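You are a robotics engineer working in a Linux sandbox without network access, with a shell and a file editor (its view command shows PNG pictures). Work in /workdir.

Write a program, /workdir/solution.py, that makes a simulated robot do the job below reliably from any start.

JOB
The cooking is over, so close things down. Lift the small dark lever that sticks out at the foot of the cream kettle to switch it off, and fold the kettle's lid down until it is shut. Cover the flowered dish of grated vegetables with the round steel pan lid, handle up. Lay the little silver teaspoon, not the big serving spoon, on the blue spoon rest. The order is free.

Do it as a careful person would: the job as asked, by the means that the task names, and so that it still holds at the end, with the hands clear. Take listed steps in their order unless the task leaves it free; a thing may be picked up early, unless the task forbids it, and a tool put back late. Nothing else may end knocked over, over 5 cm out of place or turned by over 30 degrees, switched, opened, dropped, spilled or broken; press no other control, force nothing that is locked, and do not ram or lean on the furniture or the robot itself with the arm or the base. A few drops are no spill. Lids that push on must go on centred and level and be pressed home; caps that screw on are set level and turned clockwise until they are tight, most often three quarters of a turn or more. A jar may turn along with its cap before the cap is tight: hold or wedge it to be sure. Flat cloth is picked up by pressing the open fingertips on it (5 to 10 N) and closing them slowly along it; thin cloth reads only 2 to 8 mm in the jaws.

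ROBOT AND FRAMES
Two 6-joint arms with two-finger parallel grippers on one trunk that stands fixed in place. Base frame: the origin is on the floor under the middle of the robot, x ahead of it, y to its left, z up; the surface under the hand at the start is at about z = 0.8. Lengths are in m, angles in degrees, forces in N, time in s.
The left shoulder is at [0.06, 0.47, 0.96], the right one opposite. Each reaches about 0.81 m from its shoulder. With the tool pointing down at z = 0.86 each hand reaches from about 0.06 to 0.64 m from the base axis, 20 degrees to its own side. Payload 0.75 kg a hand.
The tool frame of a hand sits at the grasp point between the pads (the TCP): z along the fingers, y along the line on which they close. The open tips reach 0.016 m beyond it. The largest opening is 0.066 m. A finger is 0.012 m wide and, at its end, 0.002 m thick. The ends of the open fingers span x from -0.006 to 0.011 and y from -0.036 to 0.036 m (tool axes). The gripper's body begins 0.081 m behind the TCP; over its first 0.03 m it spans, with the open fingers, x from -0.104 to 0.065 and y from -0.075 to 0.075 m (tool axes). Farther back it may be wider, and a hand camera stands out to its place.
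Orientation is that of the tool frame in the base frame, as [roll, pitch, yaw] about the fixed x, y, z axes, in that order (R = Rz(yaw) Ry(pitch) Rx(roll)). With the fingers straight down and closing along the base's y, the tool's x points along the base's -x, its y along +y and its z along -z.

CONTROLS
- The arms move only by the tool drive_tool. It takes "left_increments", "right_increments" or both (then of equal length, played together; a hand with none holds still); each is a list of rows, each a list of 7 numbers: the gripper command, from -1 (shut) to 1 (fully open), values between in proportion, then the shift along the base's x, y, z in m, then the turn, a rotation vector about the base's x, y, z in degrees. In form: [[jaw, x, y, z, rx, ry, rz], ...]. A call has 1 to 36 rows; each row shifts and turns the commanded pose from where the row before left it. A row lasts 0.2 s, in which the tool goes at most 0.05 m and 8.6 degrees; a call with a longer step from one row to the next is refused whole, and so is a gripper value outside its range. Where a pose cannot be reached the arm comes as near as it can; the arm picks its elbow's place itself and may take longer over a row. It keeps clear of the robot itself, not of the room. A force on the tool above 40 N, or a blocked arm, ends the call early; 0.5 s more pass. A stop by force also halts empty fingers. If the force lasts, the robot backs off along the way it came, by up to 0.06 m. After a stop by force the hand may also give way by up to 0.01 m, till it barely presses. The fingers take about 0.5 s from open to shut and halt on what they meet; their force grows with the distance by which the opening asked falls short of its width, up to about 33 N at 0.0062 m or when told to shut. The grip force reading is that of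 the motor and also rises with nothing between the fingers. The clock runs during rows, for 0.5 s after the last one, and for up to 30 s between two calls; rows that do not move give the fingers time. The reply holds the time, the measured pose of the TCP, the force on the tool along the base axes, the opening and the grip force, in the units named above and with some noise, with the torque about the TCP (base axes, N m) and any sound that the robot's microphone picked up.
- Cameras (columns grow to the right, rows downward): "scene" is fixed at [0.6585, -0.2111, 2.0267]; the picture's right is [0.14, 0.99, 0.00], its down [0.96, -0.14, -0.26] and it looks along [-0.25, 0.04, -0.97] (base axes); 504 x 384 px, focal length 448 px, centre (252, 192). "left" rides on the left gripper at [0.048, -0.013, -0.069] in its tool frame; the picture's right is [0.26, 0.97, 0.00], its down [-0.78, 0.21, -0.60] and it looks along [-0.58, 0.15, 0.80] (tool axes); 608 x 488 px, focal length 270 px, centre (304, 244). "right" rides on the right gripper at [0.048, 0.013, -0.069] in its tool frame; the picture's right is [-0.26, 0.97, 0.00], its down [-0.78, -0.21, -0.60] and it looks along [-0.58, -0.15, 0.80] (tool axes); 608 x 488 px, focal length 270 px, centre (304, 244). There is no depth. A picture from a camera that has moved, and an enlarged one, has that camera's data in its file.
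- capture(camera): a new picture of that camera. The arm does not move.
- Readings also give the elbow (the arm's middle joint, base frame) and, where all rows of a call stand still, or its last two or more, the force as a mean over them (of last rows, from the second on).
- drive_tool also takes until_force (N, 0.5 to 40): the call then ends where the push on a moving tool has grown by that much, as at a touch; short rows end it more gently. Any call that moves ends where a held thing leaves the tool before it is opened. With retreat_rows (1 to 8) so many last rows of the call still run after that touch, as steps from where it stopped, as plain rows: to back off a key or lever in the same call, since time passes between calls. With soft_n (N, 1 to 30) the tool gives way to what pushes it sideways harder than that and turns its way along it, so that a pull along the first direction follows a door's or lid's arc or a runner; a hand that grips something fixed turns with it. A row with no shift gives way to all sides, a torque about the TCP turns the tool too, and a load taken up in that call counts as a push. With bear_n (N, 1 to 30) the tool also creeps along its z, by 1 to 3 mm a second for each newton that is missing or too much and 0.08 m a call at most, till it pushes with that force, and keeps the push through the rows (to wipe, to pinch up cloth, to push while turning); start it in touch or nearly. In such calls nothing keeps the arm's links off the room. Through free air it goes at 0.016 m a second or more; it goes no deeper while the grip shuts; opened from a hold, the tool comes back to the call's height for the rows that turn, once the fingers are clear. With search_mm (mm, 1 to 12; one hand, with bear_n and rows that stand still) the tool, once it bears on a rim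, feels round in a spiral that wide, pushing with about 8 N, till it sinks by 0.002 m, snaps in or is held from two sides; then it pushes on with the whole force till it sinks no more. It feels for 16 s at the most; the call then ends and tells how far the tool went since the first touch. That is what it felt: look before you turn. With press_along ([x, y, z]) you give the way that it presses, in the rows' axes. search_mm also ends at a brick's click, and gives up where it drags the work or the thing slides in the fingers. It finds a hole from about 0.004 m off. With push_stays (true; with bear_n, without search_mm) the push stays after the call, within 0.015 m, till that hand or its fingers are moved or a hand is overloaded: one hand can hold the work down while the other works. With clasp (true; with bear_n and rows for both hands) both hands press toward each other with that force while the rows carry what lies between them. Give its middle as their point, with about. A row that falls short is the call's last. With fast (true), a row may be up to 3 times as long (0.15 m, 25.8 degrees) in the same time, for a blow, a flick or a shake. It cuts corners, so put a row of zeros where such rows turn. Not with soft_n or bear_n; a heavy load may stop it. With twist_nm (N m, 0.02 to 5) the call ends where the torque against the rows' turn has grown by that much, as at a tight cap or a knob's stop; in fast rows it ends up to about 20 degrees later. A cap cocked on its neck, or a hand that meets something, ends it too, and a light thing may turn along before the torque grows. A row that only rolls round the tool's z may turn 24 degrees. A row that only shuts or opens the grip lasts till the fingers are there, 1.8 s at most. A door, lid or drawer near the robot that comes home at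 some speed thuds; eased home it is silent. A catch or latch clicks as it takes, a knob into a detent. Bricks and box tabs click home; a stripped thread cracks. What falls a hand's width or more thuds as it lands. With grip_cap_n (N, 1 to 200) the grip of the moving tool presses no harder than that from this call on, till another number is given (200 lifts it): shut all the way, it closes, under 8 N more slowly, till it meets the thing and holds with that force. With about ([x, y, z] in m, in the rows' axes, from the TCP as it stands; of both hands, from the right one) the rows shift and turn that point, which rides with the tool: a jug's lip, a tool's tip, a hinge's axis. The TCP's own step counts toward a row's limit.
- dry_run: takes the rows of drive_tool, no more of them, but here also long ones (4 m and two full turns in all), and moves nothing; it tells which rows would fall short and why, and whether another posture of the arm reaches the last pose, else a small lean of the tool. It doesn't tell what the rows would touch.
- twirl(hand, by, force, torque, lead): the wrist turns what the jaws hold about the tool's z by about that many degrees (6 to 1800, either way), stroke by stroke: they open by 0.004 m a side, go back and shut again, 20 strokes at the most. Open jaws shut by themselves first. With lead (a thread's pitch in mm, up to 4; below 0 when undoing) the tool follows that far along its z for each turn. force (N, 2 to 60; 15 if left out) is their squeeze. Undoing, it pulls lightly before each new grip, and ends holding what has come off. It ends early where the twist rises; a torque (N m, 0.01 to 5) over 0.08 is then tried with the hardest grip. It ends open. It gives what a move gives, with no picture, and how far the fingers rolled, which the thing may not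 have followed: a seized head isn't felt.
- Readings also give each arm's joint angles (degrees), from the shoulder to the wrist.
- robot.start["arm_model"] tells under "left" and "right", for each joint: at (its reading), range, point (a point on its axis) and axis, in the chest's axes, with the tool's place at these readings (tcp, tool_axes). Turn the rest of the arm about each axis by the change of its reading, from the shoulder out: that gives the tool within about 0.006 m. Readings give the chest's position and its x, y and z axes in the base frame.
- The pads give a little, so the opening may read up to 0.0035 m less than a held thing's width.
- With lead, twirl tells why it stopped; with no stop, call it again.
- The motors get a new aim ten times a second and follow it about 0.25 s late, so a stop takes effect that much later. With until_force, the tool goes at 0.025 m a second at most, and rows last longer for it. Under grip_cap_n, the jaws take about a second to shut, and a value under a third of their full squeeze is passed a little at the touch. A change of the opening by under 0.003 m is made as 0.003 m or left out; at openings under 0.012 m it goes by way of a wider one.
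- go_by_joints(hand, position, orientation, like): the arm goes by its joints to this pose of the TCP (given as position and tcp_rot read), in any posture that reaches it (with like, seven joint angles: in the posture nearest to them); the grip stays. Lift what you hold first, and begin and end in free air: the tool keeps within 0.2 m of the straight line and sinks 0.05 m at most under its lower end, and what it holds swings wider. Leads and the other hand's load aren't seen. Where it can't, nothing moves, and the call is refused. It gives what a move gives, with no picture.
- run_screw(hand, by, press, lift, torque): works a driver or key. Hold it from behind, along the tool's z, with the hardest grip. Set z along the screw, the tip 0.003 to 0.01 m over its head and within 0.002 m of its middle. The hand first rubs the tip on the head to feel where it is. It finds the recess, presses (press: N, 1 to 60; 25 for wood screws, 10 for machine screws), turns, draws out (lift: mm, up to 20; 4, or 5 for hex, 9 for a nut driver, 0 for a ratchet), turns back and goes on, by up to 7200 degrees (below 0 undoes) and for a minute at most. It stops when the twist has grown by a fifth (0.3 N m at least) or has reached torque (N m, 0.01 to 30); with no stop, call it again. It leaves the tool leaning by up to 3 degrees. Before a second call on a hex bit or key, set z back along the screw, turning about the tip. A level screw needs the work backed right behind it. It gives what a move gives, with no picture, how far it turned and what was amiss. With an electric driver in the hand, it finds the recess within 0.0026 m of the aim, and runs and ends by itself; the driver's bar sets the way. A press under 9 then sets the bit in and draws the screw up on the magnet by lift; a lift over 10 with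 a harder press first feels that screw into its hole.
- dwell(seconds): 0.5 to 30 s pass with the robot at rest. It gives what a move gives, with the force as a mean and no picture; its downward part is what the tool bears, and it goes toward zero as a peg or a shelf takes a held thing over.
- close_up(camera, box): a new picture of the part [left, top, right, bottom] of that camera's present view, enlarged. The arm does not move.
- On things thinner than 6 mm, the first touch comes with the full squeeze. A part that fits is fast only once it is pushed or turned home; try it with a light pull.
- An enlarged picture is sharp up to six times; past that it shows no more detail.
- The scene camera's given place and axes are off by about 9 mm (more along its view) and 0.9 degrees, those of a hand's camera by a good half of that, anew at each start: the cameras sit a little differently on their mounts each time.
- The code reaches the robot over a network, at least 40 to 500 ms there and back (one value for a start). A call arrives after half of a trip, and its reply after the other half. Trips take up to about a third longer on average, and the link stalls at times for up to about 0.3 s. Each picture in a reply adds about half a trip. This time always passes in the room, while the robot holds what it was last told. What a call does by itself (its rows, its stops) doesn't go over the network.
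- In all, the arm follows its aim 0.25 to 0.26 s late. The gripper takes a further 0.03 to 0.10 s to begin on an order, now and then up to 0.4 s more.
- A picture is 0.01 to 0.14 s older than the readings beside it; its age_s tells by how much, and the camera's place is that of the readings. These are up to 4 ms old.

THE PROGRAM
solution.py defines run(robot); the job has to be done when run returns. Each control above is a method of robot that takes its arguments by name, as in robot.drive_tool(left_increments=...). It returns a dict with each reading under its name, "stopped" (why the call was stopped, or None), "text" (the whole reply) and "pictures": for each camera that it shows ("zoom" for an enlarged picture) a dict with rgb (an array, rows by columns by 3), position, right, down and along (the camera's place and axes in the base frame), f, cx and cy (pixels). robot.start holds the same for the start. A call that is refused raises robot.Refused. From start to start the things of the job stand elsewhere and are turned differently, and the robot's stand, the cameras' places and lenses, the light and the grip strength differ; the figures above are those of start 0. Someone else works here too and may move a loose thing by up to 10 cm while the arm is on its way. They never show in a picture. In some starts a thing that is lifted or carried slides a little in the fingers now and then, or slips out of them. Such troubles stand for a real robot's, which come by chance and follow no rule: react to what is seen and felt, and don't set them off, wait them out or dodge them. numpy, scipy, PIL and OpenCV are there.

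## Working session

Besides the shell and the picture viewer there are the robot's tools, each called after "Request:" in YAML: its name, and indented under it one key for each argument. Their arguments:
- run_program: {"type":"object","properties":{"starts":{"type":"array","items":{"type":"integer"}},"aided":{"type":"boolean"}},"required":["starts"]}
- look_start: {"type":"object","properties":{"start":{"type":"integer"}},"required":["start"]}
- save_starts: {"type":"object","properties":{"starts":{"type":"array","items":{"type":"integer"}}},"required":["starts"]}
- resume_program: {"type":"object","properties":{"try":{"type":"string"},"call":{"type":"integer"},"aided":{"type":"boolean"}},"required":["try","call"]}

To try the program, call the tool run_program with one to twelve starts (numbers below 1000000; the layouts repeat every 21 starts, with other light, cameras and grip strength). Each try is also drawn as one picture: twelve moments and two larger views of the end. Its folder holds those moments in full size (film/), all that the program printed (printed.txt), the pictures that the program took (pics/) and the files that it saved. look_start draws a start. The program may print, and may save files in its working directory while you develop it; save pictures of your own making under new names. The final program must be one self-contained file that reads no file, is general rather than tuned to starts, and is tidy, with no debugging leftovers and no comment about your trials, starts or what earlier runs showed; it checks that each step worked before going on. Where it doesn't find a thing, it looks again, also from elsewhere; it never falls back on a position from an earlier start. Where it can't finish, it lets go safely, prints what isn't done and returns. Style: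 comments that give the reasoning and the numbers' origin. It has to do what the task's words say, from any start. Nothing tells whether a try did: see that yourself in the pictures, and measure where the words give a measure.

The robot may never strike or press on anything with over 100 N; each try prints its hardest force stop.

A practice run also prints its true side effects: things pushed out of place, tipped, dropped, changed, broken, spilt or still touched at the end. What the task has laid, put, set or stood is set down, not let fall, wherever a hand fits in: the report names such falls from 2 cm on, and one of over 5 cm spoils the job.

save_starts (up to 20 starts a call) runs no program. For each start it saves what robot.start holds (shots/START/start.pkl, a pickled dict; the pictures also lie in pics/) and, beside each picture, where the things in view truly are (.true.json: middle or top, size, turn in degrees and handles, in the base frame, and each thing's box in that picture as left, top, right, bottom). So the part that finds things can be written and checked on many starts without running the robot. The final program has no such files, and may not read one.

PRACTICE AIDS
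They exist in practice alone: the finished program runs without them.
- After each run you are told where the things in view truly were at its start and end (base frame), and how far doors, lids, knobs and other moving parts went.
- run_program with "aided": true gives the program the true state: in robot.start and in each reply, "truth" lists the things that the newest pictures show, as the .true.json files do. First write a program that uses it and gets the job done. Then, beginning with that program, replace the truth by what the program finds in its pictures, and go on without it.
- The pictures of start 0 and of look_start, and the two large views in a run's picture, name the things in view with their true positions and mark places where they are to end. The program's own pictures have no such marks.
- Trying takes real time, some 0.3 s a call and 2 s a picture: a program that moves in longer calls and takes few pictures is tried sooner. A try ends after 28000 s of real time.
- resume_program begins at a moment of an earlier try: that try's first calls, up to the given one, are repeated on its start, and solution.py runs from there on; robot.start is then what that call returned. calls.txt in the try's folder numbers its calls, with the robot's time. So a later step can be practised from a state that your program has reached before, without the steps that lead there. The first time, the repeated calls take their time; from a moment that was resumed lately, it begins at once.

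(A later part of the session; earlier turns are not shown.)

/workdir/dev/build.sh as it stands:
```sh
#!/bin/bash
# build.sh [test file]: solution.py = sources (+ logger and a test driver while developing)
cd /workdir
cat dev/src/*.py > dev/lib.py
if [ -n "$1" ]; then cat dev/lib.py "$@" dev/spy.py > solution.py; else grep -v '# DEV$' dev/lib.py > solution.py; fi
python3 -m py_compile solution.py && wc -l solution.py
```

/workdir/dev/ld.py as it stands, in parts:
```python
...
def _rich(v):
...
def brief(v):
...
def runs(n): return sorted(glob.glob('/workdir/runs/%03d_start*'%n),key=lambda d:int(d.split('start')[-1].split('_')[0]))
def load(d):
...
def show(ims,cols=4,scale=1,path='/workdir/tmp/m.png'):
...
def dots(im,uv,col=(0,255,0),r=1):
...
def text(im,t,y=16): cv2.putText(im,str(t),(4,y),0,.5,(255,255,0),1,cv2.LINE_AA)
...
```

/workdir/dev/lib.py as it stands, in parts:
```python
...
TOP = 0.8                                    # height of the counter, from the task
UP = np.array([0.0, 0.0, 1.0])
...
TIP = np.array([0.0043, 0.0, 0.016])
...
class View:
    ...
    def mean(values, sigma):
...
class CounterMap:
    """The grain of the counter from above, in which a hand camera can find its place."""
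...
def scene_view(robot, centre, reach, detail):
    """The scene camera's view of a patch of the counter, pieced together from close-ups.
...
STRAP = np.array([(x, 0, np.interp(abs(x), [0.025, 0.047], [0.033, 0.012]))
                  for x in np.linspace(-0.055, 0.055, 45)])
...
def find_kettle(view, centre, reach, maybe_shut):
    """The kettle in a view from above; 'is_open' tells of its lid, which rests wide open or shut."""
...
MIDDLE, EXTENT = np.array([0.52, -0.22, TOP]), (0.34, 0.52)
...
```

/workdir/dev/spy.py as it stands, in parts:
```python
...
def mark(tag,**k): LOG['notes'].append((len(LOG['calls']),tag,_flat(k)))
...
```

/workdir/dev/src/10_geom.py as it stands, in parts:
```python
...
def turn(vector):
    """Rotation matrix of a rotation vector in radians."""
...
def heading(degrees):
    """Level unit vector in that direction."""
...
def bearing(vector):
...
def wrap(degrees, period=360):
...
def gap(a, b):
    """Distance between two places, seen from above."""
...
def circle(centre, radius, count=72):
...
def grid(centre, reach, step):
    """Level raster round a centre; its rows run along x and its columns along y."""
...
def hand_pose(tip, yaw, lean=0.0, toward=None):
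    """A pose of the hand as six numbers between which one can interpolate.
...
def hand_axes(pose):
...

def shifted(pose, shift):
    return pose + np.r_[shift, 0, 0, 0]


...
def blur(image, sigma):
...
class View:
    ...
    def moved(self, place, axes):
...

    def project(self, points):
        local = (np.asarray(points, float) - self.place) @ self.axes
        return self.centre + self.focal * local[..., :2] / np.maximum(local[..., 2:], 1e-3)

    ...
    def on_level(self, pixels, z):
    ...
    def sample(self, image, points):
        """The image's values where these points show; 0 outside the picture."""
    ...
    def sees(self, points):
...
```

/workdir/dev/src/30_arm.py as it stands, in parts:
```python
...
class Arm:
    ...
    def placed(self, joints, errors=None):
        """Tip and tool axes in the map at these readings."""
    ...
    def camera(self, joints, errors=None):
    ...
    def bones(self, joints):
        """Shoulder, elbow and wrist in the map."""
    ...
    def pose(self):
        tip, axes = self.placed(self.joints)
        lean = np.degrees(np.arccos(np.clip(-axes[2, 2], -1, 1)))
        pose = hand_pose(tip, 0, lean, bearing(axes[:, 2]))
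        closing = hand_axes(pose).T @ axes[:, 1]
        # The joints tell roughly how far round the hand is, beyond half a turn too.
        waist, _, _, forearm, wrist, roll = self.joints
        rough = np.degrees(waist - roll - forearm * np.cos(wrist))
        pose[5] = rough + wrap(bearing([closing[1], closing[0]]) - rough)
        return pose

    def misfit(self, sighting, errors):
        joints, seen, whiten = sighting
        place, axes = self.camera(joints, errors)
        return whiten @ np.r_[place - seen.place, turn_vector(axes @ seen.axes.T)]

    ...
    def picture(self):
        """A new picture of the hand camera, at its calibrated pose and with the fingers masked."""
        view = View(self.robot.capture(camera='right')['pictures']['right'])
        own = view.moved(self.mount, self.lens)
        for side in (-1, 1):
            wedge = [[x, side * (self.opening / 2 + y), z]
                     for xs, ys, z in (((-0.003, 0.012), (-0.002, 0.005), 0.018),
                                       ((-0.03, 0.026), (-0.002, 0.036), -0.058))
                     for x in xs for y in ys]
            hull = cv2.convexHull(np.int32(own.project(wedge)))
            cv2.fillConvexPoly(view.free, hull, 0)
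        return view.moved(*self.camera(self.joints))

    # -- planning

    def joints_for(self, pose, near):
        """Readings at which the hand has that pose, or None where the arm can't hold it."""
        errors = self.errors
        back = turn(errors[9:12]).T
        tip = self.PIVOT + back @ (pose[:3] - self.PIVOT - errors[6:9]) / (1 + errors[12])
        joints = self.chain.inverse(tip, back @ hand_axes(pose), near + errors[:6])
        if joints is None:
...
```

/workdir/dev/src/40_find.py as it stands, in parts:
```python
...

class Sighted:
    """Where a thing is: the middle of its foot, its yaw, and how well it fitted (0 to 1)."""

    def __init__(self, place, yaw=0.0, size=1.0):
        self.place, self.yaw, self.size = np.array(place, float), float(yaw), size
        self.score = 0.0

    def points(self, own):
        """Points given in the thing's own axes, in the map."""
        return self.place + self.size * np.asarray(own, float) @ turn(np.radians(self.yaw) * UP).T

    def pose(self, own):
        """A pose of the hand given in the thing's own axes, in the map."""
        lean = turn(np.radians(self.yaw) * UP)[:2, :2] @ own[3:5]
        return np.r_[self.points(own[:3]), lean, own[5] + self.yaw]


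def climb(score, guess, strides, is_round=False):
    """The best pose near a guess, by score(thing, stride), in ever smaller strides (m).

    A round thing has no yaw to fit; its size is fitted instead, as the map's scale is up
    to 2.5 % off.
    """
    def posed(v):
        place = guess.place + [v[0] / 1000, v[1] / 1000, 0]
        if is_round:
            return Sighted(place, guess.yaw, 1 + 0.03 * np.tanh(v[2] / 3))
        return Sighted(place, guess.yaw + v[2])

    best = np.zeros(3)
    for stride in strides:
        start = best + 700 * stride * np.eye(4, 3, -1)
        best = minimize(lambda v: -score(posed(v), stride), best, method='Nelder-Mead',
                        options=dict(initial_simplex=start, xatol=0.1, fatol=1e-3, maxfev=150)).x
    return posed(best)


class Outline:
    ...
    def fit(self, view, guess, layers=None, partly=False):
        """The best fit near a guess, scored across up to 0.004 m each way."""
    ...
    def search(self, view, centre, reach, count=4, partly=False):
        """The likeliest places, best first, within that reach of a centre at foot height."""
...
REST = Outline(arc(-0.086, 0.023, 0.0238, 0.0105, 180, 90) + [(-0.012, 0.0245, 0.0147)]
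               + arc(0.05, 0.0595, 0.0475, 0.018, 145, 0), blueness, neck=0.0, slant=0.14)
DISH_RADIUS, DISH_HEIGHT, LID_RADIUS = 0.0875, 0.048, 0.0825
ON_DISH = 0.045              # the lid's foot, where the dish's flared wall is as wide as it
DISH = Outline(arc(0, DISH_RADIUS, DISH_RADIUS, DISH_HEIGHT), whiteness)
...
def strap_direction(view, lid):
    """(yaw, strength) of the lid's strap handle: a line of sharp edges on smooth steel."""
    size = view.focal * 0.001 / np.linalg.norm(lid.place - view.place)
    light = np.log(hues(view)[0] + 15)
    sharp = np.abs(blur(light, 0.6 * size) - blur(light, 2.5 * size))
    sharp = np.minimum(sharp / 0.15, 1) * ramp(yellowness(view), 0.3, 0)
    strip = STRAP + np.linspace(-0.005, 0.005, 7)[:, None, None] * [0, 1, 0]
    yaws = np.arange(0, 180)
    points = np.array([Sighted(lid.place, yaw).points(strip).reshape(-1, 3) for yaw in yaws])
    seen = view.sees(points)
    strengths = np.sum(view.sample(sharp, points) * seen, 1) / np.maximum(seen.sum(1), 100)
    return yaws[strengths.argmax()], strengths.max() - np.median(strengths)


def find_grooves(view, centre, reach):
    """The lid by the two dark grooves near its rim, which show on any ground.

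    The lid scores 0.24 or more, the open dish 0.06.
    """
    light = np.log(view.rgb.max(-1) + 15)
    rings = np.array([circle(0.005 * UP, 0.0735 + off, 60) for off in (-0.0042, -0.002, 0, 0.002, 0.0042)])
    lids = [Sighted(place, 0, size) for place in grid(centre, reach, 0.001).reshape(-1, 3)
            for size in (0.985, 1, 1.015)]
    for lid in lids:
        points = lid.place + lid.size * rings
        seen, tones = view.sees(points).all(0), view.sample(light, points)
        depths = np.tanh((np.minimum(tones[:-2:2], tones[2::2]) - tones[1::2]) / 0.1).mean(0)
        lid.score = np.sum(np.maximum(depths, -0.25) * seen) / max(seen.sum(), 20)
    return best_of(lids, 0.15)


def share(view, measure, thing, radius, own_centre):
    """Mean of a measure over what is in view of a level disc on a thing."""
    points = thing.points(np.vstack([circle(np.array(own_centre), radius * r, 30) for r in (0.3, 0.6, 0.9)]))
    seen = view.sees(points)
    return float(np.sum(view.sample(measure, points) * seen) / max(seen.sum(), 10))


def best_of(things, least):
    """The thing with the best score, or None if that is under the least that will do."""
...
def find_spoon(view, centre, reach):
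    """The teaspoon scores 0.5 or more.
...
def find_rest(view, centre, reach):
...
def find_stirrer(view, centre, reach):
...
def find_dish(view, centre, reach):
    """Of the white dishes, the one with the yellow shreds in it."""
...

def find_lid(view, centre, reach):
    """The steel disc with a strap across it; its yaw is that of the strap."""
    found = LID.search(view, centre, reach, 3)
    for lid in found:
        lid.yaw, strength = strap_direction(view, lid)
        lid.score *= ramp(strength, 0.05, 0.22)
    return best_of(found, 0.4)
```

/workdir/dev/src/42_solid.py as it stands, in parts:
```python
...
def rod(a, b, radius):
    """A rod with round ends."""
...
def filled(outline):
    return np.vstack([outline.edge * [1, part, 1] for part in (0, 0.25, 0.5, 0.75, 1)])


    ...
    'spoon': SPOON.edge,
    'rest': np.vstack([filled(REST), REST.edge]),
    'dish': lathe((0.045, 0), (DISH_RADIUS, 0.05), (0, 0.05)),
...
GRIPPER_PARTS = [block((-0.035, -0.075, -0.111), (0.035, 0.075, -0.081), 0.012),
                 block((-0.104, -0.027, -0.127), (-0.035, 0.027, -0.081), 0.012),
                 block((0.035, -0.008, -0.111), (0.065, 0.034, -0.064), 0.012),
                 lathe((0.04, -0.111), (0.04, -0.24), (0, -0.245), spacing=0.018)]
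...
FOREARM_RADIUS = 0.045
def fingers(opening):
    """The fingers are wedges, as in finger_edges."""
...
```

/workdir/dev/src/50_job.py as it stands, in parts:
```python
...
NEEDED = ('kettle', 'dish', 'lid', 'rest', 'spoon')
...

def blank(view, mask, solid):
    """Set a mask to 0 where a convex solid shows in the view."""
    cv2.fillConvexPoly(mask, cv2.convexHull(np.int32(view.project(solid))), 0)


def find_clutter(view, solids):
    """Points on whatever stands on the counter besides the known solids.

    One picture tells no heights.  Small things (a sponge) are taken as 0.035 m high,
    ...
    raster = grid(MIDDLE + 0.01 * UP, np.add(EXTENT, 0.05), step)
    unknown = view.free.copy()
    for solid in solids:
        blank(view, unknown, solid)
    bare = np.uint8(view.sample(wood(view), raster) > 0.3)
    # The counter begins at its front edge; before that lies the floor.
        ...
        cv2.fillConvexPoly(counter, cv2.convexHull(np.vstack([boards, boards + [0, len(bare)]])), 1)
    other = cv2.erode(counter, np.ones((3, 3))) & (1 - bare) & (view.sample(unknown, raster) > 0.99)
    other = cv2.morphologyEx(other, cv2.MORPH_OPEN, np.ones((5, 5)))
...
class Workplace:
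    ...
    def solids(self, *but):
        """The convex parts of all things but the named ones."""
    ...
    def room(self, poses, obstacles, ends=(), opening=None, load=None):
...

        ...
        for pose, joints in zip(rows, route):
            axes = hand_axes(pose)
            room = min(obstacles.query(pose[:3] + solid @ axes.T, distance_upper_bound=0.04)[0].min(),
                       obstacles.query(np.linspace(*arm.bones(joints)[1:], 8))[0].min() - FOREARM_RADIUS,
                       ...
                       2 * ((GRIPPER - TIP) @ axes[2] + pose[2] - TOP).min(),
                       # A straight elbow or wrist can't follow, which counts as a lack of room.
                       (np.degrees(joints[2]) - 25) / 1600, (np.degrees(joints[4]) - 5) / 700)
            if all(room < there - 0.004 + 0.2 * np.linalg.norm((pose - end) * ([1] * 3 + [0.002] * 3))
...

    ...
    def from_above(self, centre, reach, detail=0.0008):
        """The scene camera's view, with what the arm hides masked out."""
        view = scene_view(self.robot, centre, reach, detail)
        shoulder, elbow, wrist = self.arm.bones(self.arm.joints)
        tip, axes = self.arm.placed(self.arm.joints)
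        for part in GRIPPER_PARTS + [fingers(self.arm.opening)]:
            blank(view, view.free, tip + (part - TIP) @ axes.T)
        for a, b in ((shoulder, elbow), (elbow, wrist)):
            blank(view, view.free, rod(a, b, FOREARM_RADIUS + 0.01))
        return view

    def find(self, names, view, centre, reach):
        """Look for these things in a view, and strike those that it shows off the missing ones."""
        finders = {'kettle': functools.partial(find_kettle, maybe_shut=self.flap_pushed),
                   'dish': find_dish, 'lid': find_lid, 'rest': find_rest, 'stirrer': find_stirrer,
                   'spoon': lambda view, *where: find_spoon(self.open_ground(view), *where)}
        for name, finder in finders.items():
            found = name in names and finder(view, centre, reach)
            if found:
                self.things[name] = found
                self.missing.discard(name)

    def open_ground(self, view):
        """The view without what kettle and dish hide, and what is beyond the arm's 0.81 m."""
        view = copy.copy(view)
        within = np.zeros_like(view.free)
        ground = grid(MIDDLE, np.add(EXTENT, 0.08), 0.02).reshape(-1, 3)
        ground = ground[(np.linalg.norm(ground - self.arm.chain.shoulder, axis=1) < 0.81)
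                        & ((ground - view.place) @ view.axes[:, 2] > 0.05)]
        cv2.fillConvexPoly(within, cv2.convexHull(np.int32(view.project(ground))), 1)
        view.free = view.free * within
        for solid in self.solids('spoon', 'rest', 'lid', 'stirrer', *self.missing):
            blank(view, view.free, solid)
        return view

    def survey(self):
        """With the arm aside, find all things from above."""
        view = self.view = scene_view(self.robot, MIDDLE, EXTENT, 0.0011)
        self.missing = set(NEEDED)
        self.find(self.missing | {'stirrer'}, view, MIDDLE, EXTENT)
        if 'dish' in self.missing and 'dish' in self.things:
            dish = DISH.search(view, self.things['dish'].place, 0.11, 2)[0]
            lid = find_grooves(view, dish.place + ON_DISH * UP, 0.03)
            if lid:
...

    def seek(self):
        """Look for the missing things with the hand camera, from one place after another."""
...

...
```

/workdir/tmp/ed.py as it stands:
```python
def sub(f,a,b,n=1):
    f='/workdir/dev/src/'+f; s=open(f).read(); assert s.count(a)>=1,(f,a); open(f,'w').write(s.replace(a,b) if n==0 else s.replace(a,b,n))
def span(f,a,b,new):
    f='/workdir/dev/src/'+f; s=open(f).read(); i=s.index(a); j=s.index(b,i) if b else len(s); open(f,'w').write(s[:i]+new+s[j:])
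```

View /workdir/tmp/m.png

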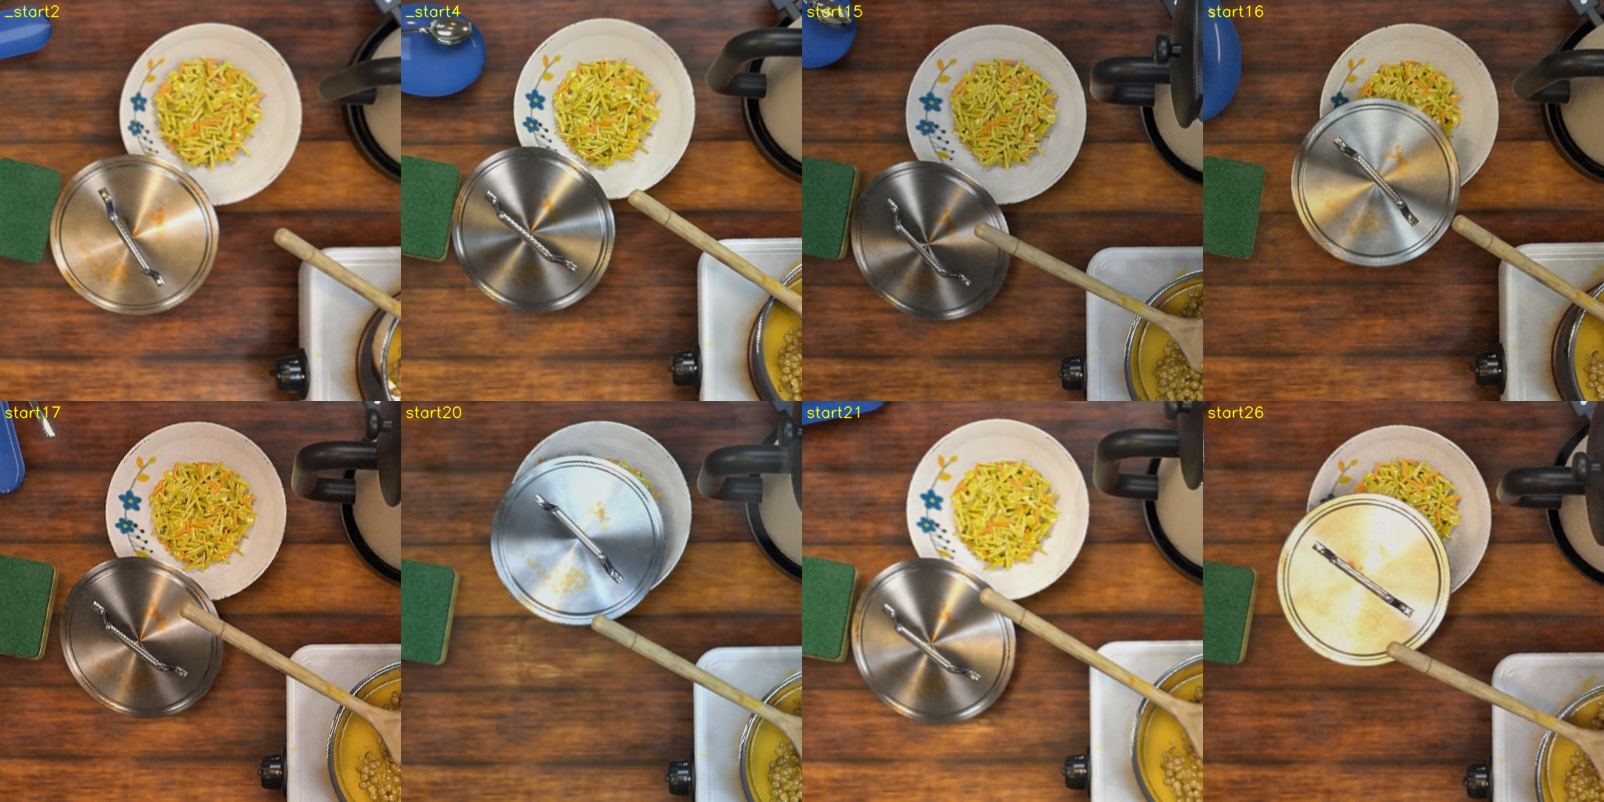

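```bash
cd /workdir && cp -r dev/src tmp/src_before_lid && cat > tmp/e1.py <<'E'
import sys; sys.path.insert(0,'tmp')
from ed import *
sub('10_geom.py','''def shifted(pose, shift):''','''def pose_of(tip, axes, rough_yaw):
    """The pose with these tool axes whose yaw is within half a turn of the rough one."""
    pose = hand_pose(tip, 0, np.degrees(np.arccos(np.clip(-axes[2, 2], -1, 1))), bearing(axes[:, 2]))
    closing = hand_axes(pose).T @ axes[:, 1]
    pose[5] = rough_yaw + wrap(bearing([closing[1], closing[0]]) - rough_yaw)
    return pose


def shifted(pose, shift):''')
span('30_arm.py','''        tip, axes = self.placed(self.joints)
        lean =''','''    def misfit''','''        # The joints tell roughly how far round the hand is, beyond half a turn too.
        waist, _, _, forearm, wrist, roll = self.joints
        return pose_of(*self.placed(self.joints), np.degrees(waist - roll - forearm * np.cos(wrist)))

''')
span('40_find.py','class Sighted:','def climb','''class Sighted:
    """Where a thing is: the middle of its foot, its yaw, and how well it fitted (0 to 1).

    'tilt' is a rotation vector, for a thing that leans on another.
    """

    def __init__(self, place, yaw=0.0, size=1.0, tilt=(0, 0, 0)):
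        self.place, self.yaw, self.size, self.tilt = np.array(place, float), float(yaw), size, tilt
        self.score = 0.0

    @property
    def axes(self):
        return turn(self.tilt) @ turn(np.radians(self.yaw) * UP)

    def points(self, own):
        """Points given in the thing's own axes, in the map."""
        return self.place + self.size * np.asarray(own, float) @ self.axes.T

    def pose(self, own):
        """A pose of the hand given in the thing's own axes, in the map."""
        return pose_of(self.points(own[:3]), self.axes @ hand_axes(own), own[5] + self.yaw)


''')
sub('40_find.py','points = np.array([Sighted(lid.place, yaw).points(strip).reshape(-1, 3) for yaw in yaws])',
 'points = np.array([Sighted(lid.place, yaw, 1, lid.tilt).points(strip).reshape(-1, 3) for yaw in yaws])')
span('40_find.py','def find_grooves','def share','''def fit_grooves(view, guess, reach):
    """The lid near a guess, by the two dark grooves near its rim, which show on any ground."""
    light = np.log(view.rgb.max(-1) + 15)
    rings = np.vstack([circle(0.005 * UP, GROOVES + off, 60) for off in (-0.0042, -0.002, 0, 0.002, 0.0042)])
    places, lids = grid(guess.place, reach, 0.001).reshape(-1, 3), []
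    for size in np.linspace(0.98, 1.02, 5):
        points = places[:, None] + Sighted(np.zeros(3), 0, size, guess.tilt).points(rings)
        seen = view.sees(points).reshape(-1, 5, 60).all(1)
        tones = view.sample(light, points).reshape(-1, 5, 60)
        depths = np.tanh((np.minimum(tones[:, :-2:2], tones[:, 2::2]) - tones[:, 1::2]) / 0.1).mean(1)
        scores = np.sum(np.maximum(depths, -0.25) * seen, 1) / np.maximum(seen.sum(1), 20)
        lids.append(Sighted(places[scores.argmax()], guess.yaw, size, guess.tilt))
        lids[-1].score = scores.max()
    return best_of(lids, -1)


def dark_rings(view, centre, reach, count):
    """Middles of the likeliest rings of thin dark lines that are as wide as the lid's grooves."""
    step, half = 0.001, 80
    raster = grid(centre + 0.02 * UP, np.add(reach, half * step), step)
    light = blur(view.sample(np.log(view.rgb.max(-1) + 15), raster), 0.8)
    seen = cv2.erode(np.float32(view.sees(raster)), np.ones((7, 7)))
    x, y = np.mgrid[-half:half + 1, -half:half + 1] * step
    ring, way = np.abs(np.hypot(x, y) - GROOVES) < 0.004, np.degrees(np.arctan2(y, x))
    scores = 0
    for across in np.arange(0, 180, 22.5):
        sides = [cv2.warpAffine(light, np.c_[np.eye(2), side * heading(across)[1::-1]], light.shape[::-1])
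                 for side in (-2.1, 2.1)]
        lines = seen * np.tanh(np.maximum(np.minimum(*sides) - light, 0) / 0.04)
        sector = np.float32(ring & (np.abs(wrap(way - across, 180)) < 11.25))
        # By their roots the sectors count only together: the grain's lines all run one way.
        scores = scores + np.sqrt(np.maximum(cv2.matchTemplate(lines, sector, cv2.TM_CCORR), 0))
    for _ in range(count):
        row, column = np.unravel_index(scores.argmax(), scores.shape)
        yield raster[row + half, column + half]
        scores[max(row - 12, 0):row + 13, max(column - 12, 0):column + 13] = 0


def lid_rests(view, middle, dish):
    """How a lid whose middle shows at that point may lie: on the counter or on the dish."""
    def at(height, tilt=(0, 0, 0)):
        return Sighted(view.on_level(view.project(middle), TOP + height + 0.005) - 0.005 * UP, tilt=tilt)

    off = gap(middle, dish.place) if dish else np.inf
    if off > 0.11:
        yield at(0)
    if off < 0.1:
        yield at(np.interp(off, [0.01, 0.05], [ON_DISH, DISH_HEIGHT]))
    if 0.085 < off < DISH_RADIUS + LID_RADIUS:
        # It leans on the rim, and touches the counter 0.075 m from its middle.
        tilt = np.arctan(DISH_HEIGHT / (off - DISH_RADIUS + 0.07))
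        yield at(0.075 * np.sin(tilt), tilt * heading(bearing(middle - dish.place) + 90))


''')
sub('40_find.py',"ON_DISH = 0.045 ","GROOVES = 0.0735             # the radius between the lid's two grooves\nON_DISH = 0.045 ")
span('40_find.py','def find_lid',None,'''def find_lid(view, centre, reach, dish):
    """The grooved disc with a strap across it; its yaw is that of the strap."""
    found = [fit_grooves(view, guess, 0.008) for middle in dark_rings(view, centre, reach, 5)
             for guess in lid_rests(view, middle, dish)]
    for lid in found:
        lid.yaw, lid.strength = strap_direction(view, lid)
    return found


''')
E
python3 tmp/e1.py && dev/build.sh dev/t_0.py && cat > tmp/a2.py <<'E'
import sys; sys.path.insert(0,'dev')
from ld import *
from ld import _rich
S=pickle.load(open('tmp/surveys.pkl','rb'))
items=[(o['d'][-11:],o['n'],o['k']) for o in S]
for d in runs(14):
    L=pickle.load(open(d+'/log.pkl','rb')); Z=[(d[-11:],n,k) for n,t,k in L['notes'] if t=='survey']
    for z in Z: z[2]['things']['dish']=Z[0][2]['things']['dish']
    items+=[Z[0],Z[-1]]
pickle.dump(items,open('tmp/surveys2.pkl','wb'))
last=None
for i,(d,n,k) in enumerate(items):
    k=_rich(k); old=k['things']['lid']
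    key=(d,round(old.place[0],2),round(old.place[2],2))
    if key==last and i<len(S): continue
    last=key
    t=time.time(); F=sorted(find_lid(k['view'],MIDDLE,EXTENT,k['things']['dish']),key=lambda f:-f.score)
    b=F[0]; far=[f for f in F if gap(f.place,b.place)>.02]; oth=[f for f in F if gap(f.place,b.place)<=.02 and abs(f.place[2]-b.place[2])>.01]
    print(i,d,n,'s%.2f st%.2f z%.3f size%.2f off%.4f dyaw%.0f'%(b.score,b.strength,b.place[2],b.size,gap(b.place,old.place),wrap(b.yaw-old.yaw,180)),'| far',['%.2f/%.2f'%(f.score,f.strength) for f in far[:2]],'| oth',['%.2f'%f.score for f in oth[:1]],'%.1fs'%(time.time()-t))
E
python3 tmp/a2.py
```

```text
1806 solution.py
0 /012_start0 8 s0.54 st0.45 z0.800 size1.02 off0.0004 dyaw0 | far ['0.04/0.05', '0.04/0.04'] | oth [] 1.1s
9 /012_start0 136 s0.57 st0.46 z0.845 size1.01 off0.0002 dyaw1 | far ['0.08/0.04', '0.04/0.04'] | oth [] 1.0s
10 /012_start5 8 s0.56 st0.43 z0.800 size1.00 off0.0003 dyaw1 | far ['0.06/0.03', '0.04/0.02'] | oth [] 1.1s
19 /012_start5 181 s0.45 st0.44 z0.845 size1.00 off0.0004 dyaw0 | far ['0.05/0.03', '0.04/0.04'] | oth [] 1.3s
20 /012_start7 8 s0.38 st0.33 z0.800 size1.02 off0.0001 dyaw0 | far ['-0.03/0.04', '-0.04/0.07'] | oth [] 1.2s
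24 /012_start7 108 s0.40 st0.36 z0.845 size1.02 off0.0005 dyaw2 | far ['-0.03/0.02', '-0.04/0.04'] | oth [] 1.5s
25 012_start11 8 s0.25 st0.39 z0.800 size1.00 off0.0012 dyaw1 | far ['0.06/0.08', '0.04/0.07'] | oth [] 1.1s
30 012_start11 128 s0.66 st0.53 z0.845 size1.00 off0.0007 dyaw1 | far ['0.06/0.05', '0.03/0.05'] | oth [] 1.3s
31 012_start18 11 s0.36 st0.41 z0.800 size0.99 off0.0004 dyaw0 | far ['0.06/0.03', '0.04/0.04'] | oth [] 1.2s
35 012_start18 126 s0.54 st0.43 z0.845 size1.00 off0.0006 dyaw1 | far ['0.06/0.04', '0.01/0.03'] | oth [] 1.4s
36 012_start19 8 s0.54 st0.46 z0.800 size1.01 off0.0004 dyaw0 | far ['0.02/0.02', '-0.00/0.04'] | oth [] 1.1s
40 012_start19 118 s0.54 st0.42 z0.845 size1.01 off0.0003 dyaw0 | far ['0.01/0.07', '0.01/0.06'] | oth [] 1.1s
41 /013_start0 8 s0.55 st0.45 z0.800 size1.02 off0.0004 dyaw0 | far ['0.04/0.04', '0.04/0.05'] | oth [] 0.9s
46 /013_start0 123 s0.57 st0.46 z0.845 size1.01 off0.0003 dyaw0 | far ['0.06/0.05', '0.05/0.05'] | oth [] 1.3s
47 /013_start1 6 s0.32 st0.44 z0.800 size1.00 off0.0003 dyaw0 | far ['-0.04/0.05', '-0.04/0.06'] | oth [] 1.1s
51 /013_start1 100 s0.47 st0.45 z0.845 size1.00 off0.0007 dyaw-1 | far ['-0.02/0.08', '-0.04/0.03'] | oth [] 1.2s
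52 /013_start2 8 s0.41 st0.40 z0.800 size1.00 off0.0003 dyaw0 | far ['-0.02/0.04', '-0.05/0.03'] | oth [] 1.3s
53 /013_start3 11 s0.48 st0.46 z0.800 size1.01 off0.0002 dyaw0 | far ['0.05/0.03', '0.01/0.05'] | oth [] 1.2s
57 /013_start3 127 s0.56 st0.42 z0.845 size1.01 off0.0005 dyaw0 | far ['0.06/0.04', '0.05/0.04'] | oth [] 1.4s
58 /013_start5 8 s0.56 st0.43 z0.800 size1.00 off0.0003 dyaw1 | far ['0.06/0.03', '0.04/0.02'] | oth [] 1.2s
62 /013_start5 110 s0.46 st0.46 z0.845 size1.01 off0.0005 dyaw0 | far ['0.05/0.04', '0.04/0.03'] | oth [] 1.2s
63 /013_start6 8 s0.59 st0.46 z0.800 size0.99 off0.0007 dyaw-1 | far ['0.02/0.03', '0.01/0.03'] | oth [] 1.4s
68 /013_start6 121 s0.50 st0.43 z0.845 size0.99 off0.0005 dyaw0 | far ['0.05/0.03', '0.01/0.03'] | oth [] 1.3s
69 /013_start8 8 s0.33 st0.36 z0.800 size1.02 off0.0011 dyaw-1 | far ['0.01/0.04', '0.00/0.04'] | oth [] 1.3s
73 /013_start8 110 s0.53 st0.49 z0.845 size1.02 off0.0006 dyaw0 | far ['0.03/0.03', '0.02/0.04'] | oth [] 1.0s
74 /013_start9 11 s0.34 st0.32 z0.800 size1.00 off0.0011 dyaw0 | far ['0.03/0.05', '-0.01/0.04'] | oth [] 1.5s
78 /013_start9 119 s0.57 st0.40 z0.800 size1.00 off0.0002 dyaw0 | far ['0.03/0.05', '-0.01/0.03'] | oth [] 1.1s
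79 /013_start9 157 s0.57 st0.37 z0.845 size0.99 off0.0007 dyaw0 | far ['0.04/0.04', '-0.01/0.02'] | oth [] 1.0s
80 013_start10 11 s0.38 st0.30 z0.800 size1.00 off0.0008 dyaw1 | far ['0.03/0.04', '0.02/0.04'] | oth [] 1.0s
85 013_start10 137 s0.48 st0.33 z0.800 size1.00 off0.0010 dyaw-1 | far ['0.02/0.04', '0.02/0.03'] | oth [] 1.0s
86 013_start10 179 s0.82 st0.48 z0.845 size1.00 off0.0006 dyaw1 | far ['0.03/0.04', '0.00/0.03'] | oth [] 1.0s
87 013_start12 6 s0.26 st0.32 z0.800 size1.00 off0.0012 dyaw0 | far ['-0.02/0.02', '-0.05/0.04'] | oth [] 0.9s
91 013_start12 100 s0.52 st0.39 z0.845 size1.00 off0.0006 dyaw0 | far ['0.01/0.05', '-0.03/0.02'] | oth [] 1.0s
92 013_start13 6 s0.39 st0.36 z0.800 size1.00 off0.0010 dyaw1 | far ['-0.04/0.02', '-0.05/0.05'] | oth [] 1.3s
96 013_start13 101 s0.69 st0.46 z0.845 size1.00 off0.0005 dyaw0 | far ['-0.04/0.04', '-0.06/0.02'] | oth [] 1.2s
97 013_start14 8 s0.56 st0.44 z0.800 size1.00 off0.0002 dyaw0 | far ['0.04/0.04', '0.02/0.03'] | oth [] 1.3s
101 013_start14 115 s0.58 st0.41 z0.845 size1.00 off0.0004 dyaw0 | far ['0.06/0.04', '0.01/0.04'] | oth [] 1.3s
102 /014_start2 8 s0.41 st0.40 z0.800 size1.00 off0.0003 dyaw0 | far ['-0.02/0.04', '-0.05/0.03'] | oth [] 1.2s
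103 /014_start2 139 s0.58 st0.41 z0.829 size1.00 off0.0827 dyaw-12 | far ['-0.01/0.05', '-0.02/0.04'] | oth ['0.26'] 1.5s
104 /014_start4 8 s0.50 st0.38 z0.800 size1.00 off0.0001 dyaw0 | far ['0.01/0.04', '-0.04/0.05'] | oth [] 1.3s
105 /014_start4 85 s0.26 st0.28 z0.830 size0.99 off0.1241 dyaw6 | far ['0.00/0.02', '-0.03/0.04'] | oth ['0.22'] 1.5s
106 014_start15 8 s0.32 st0.41 z0.800 size1.00 off0.0003 dyaw-2 | far ['0.04/0.02', '0.02/0.05'] | oth [] 1.4s
107 014_start15 86 s0.29 st0.04 z0.800 size1.02 off0.2007 dyaw-5 | far ['0.11/0.25', '0.01/0.07'] | oth [] 1.4s
108 014_start16 8 s0.47 st0.40 z0.800 size0.98 off0.0006 dyaw1 | far ['0.02/0.06', '-0.01/0.02'] | oth [] 1.2s
109 014_start16 122 s0.53 st0.40 z0.848 size0.98 off0.0072 dyaw-1 | far ['0.02/0.04', '0.01/0.04'] | oth [] 1.3sTraceback (most recent call last):
  File "/workdir/tmp/a2.py", line 13, in <module>
    k=_rich(k); old=k['things']['lid']
                    ~~~~~~~~~~~^^^^^^^
KeyError: 'lid'
```

```bash
cd /workdir && cat > tmp/a3.py <<'E'
import sys; sys.path.insert(0,'dev')
from ld import *
from ld import _rich
items=pickle.load(open('tmp/surveys2.pkl','rb'))[103::2]
ims=[]
for d,n,k in items:
    k=_rich(k); v=k['view']; dish=k['things']['dish']
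    ms=list(dark_rings(v,MIDDLE,EXTENT,5))
    g=grid(dish.place+[.1,-.05,.02],.13,.00066); im=np.ascontiguousarray(v.sample(v.rgb,g).astype(np.uint8))
    def uv(P): 
        q=v.on_level(v.project(P),g[0,0,2]); return ((q-g[0,0])/.00066)[...,1::-1]
    F=sorted(find_lid(v,MIDDLE,EXTENT,dish),key=lambda f:-f.score*min(f.strength,.22))
    b=F[0]
    # free tilt search
    res=[]
    way=bearing(b.place-dish.place)
    for t in (0,10,14,17,20,23,26,29,32):
        for w in (-30,-15,0,15,30):
            f=fit_grooves(v,Sighted(b.place,tilt=np.radians(t)*heading(way+w+90)),.005); res.append((round(f.score,2),t,w,round(f.size,2),round(gap(f.place,dish.place),3)))
    print(d,[round(gap(m,b.place),3) for m in ms],'s%.2f st%.2f z%.3f tilt%.0f off%.3f'%(b.score,b.strength,b.place[2],np.degrees(np.linalg.norm(b.tilt)),gap(b.place,dish.place)),[tuple(map(float,r)) for r in sorted(res)[::-1][:3]])
    dots(im,uv(b.points(circle(.005*UP,GROOVES,40)))); dots(im,uv(b.points(STRAP[::3])),(255,0,0)); dots(im,uv(np.array(ms)),(0,255,255),3); text(im,d); ims.append(im)
show(ims,4)
E
python3 tmp/a3.py
```

```text
/014_start2 [0.004, 0.345, 0.32, 0.373, 0.345] s0.58 st0.41 z0.829 tilt23 off0.136 [(0.61, 23.0, 0.0, 1.0, 0.136), (0.45, 29.0, 0.0, 1.0, 0.134), (0.45, 26.0, 0.0, 1.01, 0.136)]
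/014_start4 [0.004, 0.313, 0.309, 0.349, 0.313] s0.26 st0.28 z0.830 tilt23 off0.133 [(0.25, 23.0, 0.0, 0.99, 0.133), (0.24, 32.0, 0.0, 1.0, 0.133), (0.24, 29.0, 0.0, 0.99, 0.132)]
014_start15 [0.301, 0.286, 0.301, 0.008, 0.309] s0.11 st0.25 z0.827 tilt21 off0.138 [(0.16, 23.0, 0.0, 1.0, 0.138), (0.12, 20.0, 0.0, 0.99, 0.138), (0.11, 20.0, 15.0, 0.98, 0.135)]
014_start16 [0.005, 0.304, 0.342, 0.31, 0.341] s0.53 st0.40 z0.848 tilt0 off0.075 [(0.6, 10.0, -15.0, 0.98, 0.075), (0.6, 10.0, -30.0, 0.98, 0.075), (0.59, 10.0, 0.0, 0.98, 0.075)]
014_start17 [0.28, 0.289, 0.006, 0.28, 0.247] s0.20 st0.26 z0.828 tilt22 off0.132 [(0.22, 23.0, 0.0, 1.0, 0.132), (0.21, 26.0, 15.0, 0.98, 0.129), (0.21, 23.0, 15.0, 0.99, 0.131)]
014_start20 [0.005, 0.31, 0.317, 0.317, 0.329] s0.51 st0.33 z0.846 tilt0 off0.033 [(0.51, 0.0, 30.0, 1.01, 0.033), (0.51, 0.0, 15.0, 1.01, 0.033), (0.51, 0.0, 0.0, 1.01, 0.033)]
014_start21 [0.005, 0.287, 0.287, 0.301, 0.324] s0.20 st0.27 z0.828 tilt22 off0.140 [(0.23, 20.0, 0.0, 1.01, 0.14), (0.21, 23.0, 0.0, 1.01, 0.139), (0.17, 26.0, 0.0, 1.01, 0.138)]
014_start26 [0.004, 0.304, 0.301, 0.311, 0.315] s0.81 st0.51 z0.848 tilt0 off0.068 [(0.81, 0.0, 30.0, 1.02, 0.068), (0.81, 0.0, 15.0, 1.02, 0.068), (0.81, 0.0, 0.0, 1.02, 0.068)]
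```

View /workdir/tmp/m.png

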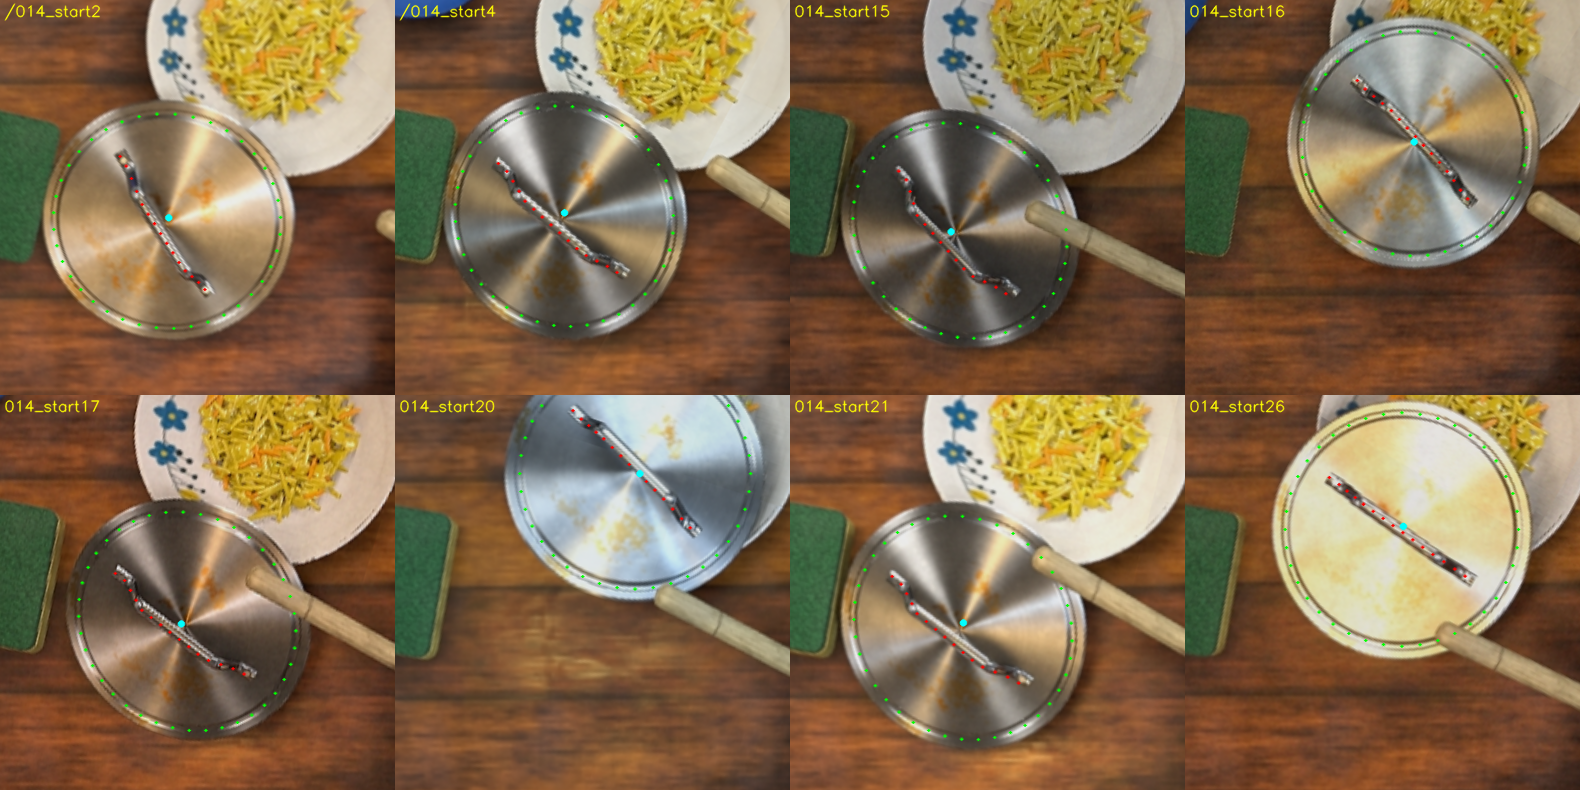

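```bash
cd /workdir && cat > tmp/e2.py <<'E'
import sys; sys.path.insert(0,'tmp')
from ed import *
span('40_find.py','def find_lid',None,'''def find_dish_under(view, lid, last, margin):
    """The dish near its last place, by as much of its rim as a lid over it leaves in view."""
    view = view.without(lid.points(circle(0.005 * UP, LID_RADIUS + margin)))
    return best_of([DISH.fit(view, last, partly=True)] + DISH.search(view, last.place, 0.11, 3, partly=True), 0.55)


def find_lid(view, centre, reach, dish):
    """The grooved disc with a strap across it; its yaw is that of the strap.

    The grooves fit with 0.25 or more, 0.1 if the lid leans and mirrors only the dark; the
    strap stands out by 0.25 or more.  The pot's rings fit as well, but have no strap (0.08).
    """
    found = [fit_grooves(view, guess, 0.008) for middle in dark_rings(view, centre, reach, 8)
             for guess in lid_rests(view, middle, dish)]
    for lid in found:
        lid.yaw, strength = strap_direction(view, lid)
        lid.score = np.sqrt(max(lid.score + 0.1, 0) * strength)
    return best_of(found, 0.18)


''')
sub('40_find.py','scores[max(row - 12, 0):row + 13, max(column - 12, 0):column + 13] = 0','scores[max(row - 20, 0):row + 21, max(column - 20, 0):column + 21] = 0')
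sub('10_geom.py','''    def project(self, points):''','''    def without(self, *solids):
        """The view with these convex solids masked out."""
        other = copy.copy(self)
        other.free = self.free.copy()
        for solid in solids:
            cv2.fillConvexPoly(other.free, cv2.convexHull(np.int32(self.project(solid))), 0)
        return other

    def project(self, points):''')
span('30_arm.py','''        own = view.moved(self.mount, self.lens)''','''    # -- planning''','''        wedges = [[[x, side * (self.opening / 2 + y), z]
                   for xs, ys, z in (((-0.003, 0.012), (-0.002, 0.005), 0.018),
                                     ((-0.03, 0.026), (-0.002, 0.036), -0.058))
                   for x in xs for y in ys] for side in (-1, 1)]
        return view.moved(self.mount, self.lens).without(*wedges).moved(*self.camera(self.joints))

''')
span('50_job.py','def blank(','def find_clutter','')
sub('50_job.py','''    unknown = view.free.copy()
    for solid in solids:
        blank(view, unknown, solid)
''','')
sub('50_job.py','(view.sample(unknown, raster) > 0.99)','view.without(*solids).sees(raster)')
span('50_job.py','''        view = scene_view(self.robot, centre, reach, detail)''','''    def seek(self)''','''        shoulder, elbow, wrist = self.arm.bones(self.arm.joints)
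        tip, axes = self.arm.placed(self.arm.joints)
        hand = [tip + (part - TIP) @ axes.T for part in GRIPPER_PARTS + [fingers(self.arm.opening)]]
        limbs = [rod(a, b, FOREARM_RADIUS + 0.01) for a, b in ((shoulder, elbow), (elbow, wrist))]
        return scene_view(self.robot, centre, reach, detail).without(*hand, *limbs)

    def find(self, names, view, centre, reach):
        """Look for these things in a view, and strike those that it shows off the missing ones."""
        things = self.things
        finders = {'kettle': lambda: find_kettle(view, centre, reach, maybe_shut=self.flap_pushed),
                   'dish': lambda: find_dish(view, centre, reach),
                   'lid': lambda: find_lid(view, centre, reach, things.get('dish')),
                   'rest': lambda: find_rest(view, centre, reach),
                   'stirrer': lambda: find_stirrer(view, centre, reach),
                   'spoon': lambda: find_spoon(self.open_ground(view), centre, reach)}
        for name, finder in finders.items():
            self.enter(name, name in names and finder())
        if 'dish' in names and 'lid' not in self.missing and is_raised(things['lid']):
            # A centred lid leaves only 0.005 m of the rim, so the mask must not be wider than the lid.
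            self.enter('dish', find_dish_under(view, things['lid'], things['dish'], -0.001))

    def enter(self, name, found):
        if found:
            self.things[name] = found
            self.missing.discard(name)

    def open_ground(self, view):
        """The view without what kettle and dish hide, and what is beyond the arm's 0.81 m."""
        ground = grid(MIDDLE, np.add(EXTENT, 0.08), 0.02).reshape(-1, 3)
        ground = ground[(np.linalg.norm(ground - self.arm.chain.shoulder, axis=1) < 0.81)
                        & ((ground - view.place) @ view.axes[:, 2] > 0.05)]
        view = view.without(*self.solids('spoon', 'rest', 'lid', 'stirrer', *self.missing))
        view.free -= view.without(ground).free
        return view

    def survey(self):
        """With the arm aside, find all things from above."""
        view = self.view = scene_view(self.robot, MIDDLE, EXTENT, 0.0011)
        self.missing = set(NEEDED)
        self.find(self.missing | {'stirrer'}, view, MIDDLE, EXTENT)
        self.clutter = find_clutter(view, self.solids('stirrer'))
        if self.map is None:
            self.map = CounterMap([view], MIDDLE, np.add(EXTENT, 0.06))
        mark('survey', view=view, things=copy.deepcopy(self.things), missing=set(self.missing), errors=self.arm.errors)  # DEV

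''')
sub('40_find.py','def find_dish_under','''def is_raised(lid):
    return lid.place[2] > TOP + 0.01


def find_dish_under''')
# elbow
sub('50_job.py','''                       # A straight elbow or wrist can't follow, which counts as a lack of room.
                       (np.degrees(joints[2]) - 25) / 1600, (np.degrees(joints[4]) - 5) / 700)''','''                       # A straight elbow or wrist can't follow, and an elbow folded to 165
                       # degrees brings the hand to the robot's body; both count as a lack of room.
                       (elbow - 25) / 1600, (wrist - 5) / 700, (158 - elbow) / 700)''')
sub('50_job.py','''            axes = hand_axes(pose)
            room =''','''            axes, (elbow, wrist) = hand_axes(pose), np.degrees(joints[[2, 4]])
            room =''')
sub('42_solid.py',"for part in (0, 0.25, 0.5, 0.75, 1)])","for part in np.linspace(0, 1, 10)])")
sub('42_solid.py',"'rest': np.vstack([filled(REST), REST.edge]),","'rest': filled(REST),")
E
python3 tmp/e2.py && dev/build.sh dev/t_0.py && cat > tmp/a2.py <<'E'
import sys; sys.path.insert(0,'dev')
from ld import *
from ld import _rich
items=pickle.load(open('tmp/surveys2.pkl','rb'))
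last=None
for i,(d,n,k) in enumerate(items):
    k=_rich(k); old=k['things'].get('lid'); dish=k['things']['dish']
    if i<102 and (old.place[2]<.81 or d==last): continue
    if i<102: last=d
    if i>=102 and i%2==0: continue
    t=time.time(); b=find_lid(k['view'],MIDDLE,EXTENT,dish); t=time.time()-t
    f=find_dish_under(k['view'],b,dish,-.001); g=find_dish(k['view'],MIDDLE,EXTENT)
    print(i,d,brief(b),'tilt%.0f'%np.degrees(np.linalg.norm(b.tilt)),'| under',f and '%.2f moved %.4f gap %.4f'%(f.score,gap(f.place,dish.place),gap(f.place,b.place)),'| plain',g and '%.2f %.4f'%(g.score,gap(g.place,dish.place)),'%.1fs'%t)
E
python3 tmp/a2.py
```

```text
1813 solution.py
9 /012_start0 (0.460 -0.190 0.845 y43 s0.56) tilt0 | under 0.95 moved 0.0001 gap 0.0002 | plain None 1.5s
19 /012_start5 (0.432 -0.148 0.845 y45 s0.49) tilt0 | under 0.96 moved 0.0050 gap 0.0063 | plain None 1.3s
24 /012_start7 (0.451 -0.141 0.845 y44 s0.43) tilt0 | under 0.99 moved 0.0001 gap 0.0032 | plain None 1.8s
30 012_start11 (0.515 -0.194 0.845 y45 s0.63) tilt0 | under 0.99 moved 0.0000 gap 0.0007 | plain None 1.7s
35 012_start18 (0.445 -0.199 0.845 y44 s0.53) tilt0 | under 1.00 moved 0.0001 gap 0.0020 | plain None 1.7s
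40 012_start19 (0.450 -0.156 0.845 y45 s0.52) tilt0 | under 0.99 moved 0.0000 gap 0.0009 | plain None 1.6s
46 /013_start0 (0.460 -0.191 0.845 y46 s0.55) tilt0 | under 0.97 moved 0.0001 gap 0.0003 | plain None 1.4s
51 /013_start1 (0.426 -0.116 0.845 y66 s0.51) tilt0 | under 0.99 moved 0.0000 gap 0.0015 | plain None 1.5s
57 /013_start3 (0.511 -0.193 0.845 y44 s0.53) tilt0 | under 1.00 moved 0.0000 gap 0.0023 | plain None 1.9s
62 /013_start5 (0.432 -0.148 0.845 y65 s0.51) tilt0 | under 0.96 moved 0.0000 gap 0.0005 | plain None 1.6s
68 /013_start6 (0.479 -0.157 0.845 y66 s0.51) tilt0 | under 0.94 moved 0.0001 gap 0.0005 | plain None 1.5s
73 /013_start8 (0.452 -0.139 0.845 y44 s0.56) tilt0 | under 0.98 moved 0.0001 gap 0.0013 | plain None 1.6s
79 /013_start9 (0.464 -0.097 0.845 y24 s0.50) tilt0 | under 0.99 moved 0.0001 gap 0.0019 | plain None 1.9s
86 013_start10 (0.468 -0.196 0.845 y44 s0.67) tilt0 | under 1.00 moved 0.0000 gap 0.0034 | plain None 1.6s
91 013_start12 (0.470 -0.181 0.845 y66 s0.49) tilt0 | under 1.00 moved 0.0001 gap 0.0019 | plain None 1.4s
96 013_start13 (0.448 -0.173 0.845 y61 s0.60) tilt0 | under 0.99 moved 0.0001 gap 0.0027 | plain None 1.6s
101 013_start14 (0.457 -0.135 0.845 y62 s0.53) tilt0 | under 0.93 moved 0.0032 gap 0.0040 | plain None 1.3s
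103 /014_start2 (0.557 -0.174 0.829 y32 s0.53) tilt23 | under 1.00 moved 0.0001 gap 0.1364 | plain 0.81 0.0002 1.3s
105 /014_start4 (0.567 -0.213 0.830 y47 s0.31) tilt23 | under 0.88 moved 0.0002 gap 0.1333 | plain 0.72 0.0002 1.4s
107 014_start15 (0.594 -0.240 0.827 y39 s0.23) tilt21 | under 1.00 moved 0.0001 gap 0.1385 | plain 0.84 0.0002 1.3s
109 014_start16 (0.527 -0.186 0.848 y43 s0.51) tilt0 | under 1.00 moved 0.0000 gap 0.0748 | plain None 1.3s
111 014_start17 (0.578 -0.264 0.828 y51 s0.28) tilt22 | under 1.00 moved 0.0000 gap 0.1319 | plain 0.81 0.0002 1.3s
113 014_start20 (0.486 -0.155 0.846 y45 s0.45) tilt0 | under 0.98 moved 0.0003 gap 0.0329 | plain None 1.7s
115 014_start21 (0.609 -0.264 0.828 y49 s0.28) tilt22 | under 0.94 moved 0.0003 gap 0.1404 | plain 0.79 0.0003 1.8s
117 014_start26 (0.513 -0.202 0.848 y54 s0.68) tilt0 | under 1.00 moved 0.0001 gap 0.0681 | plain None 1.4s
```

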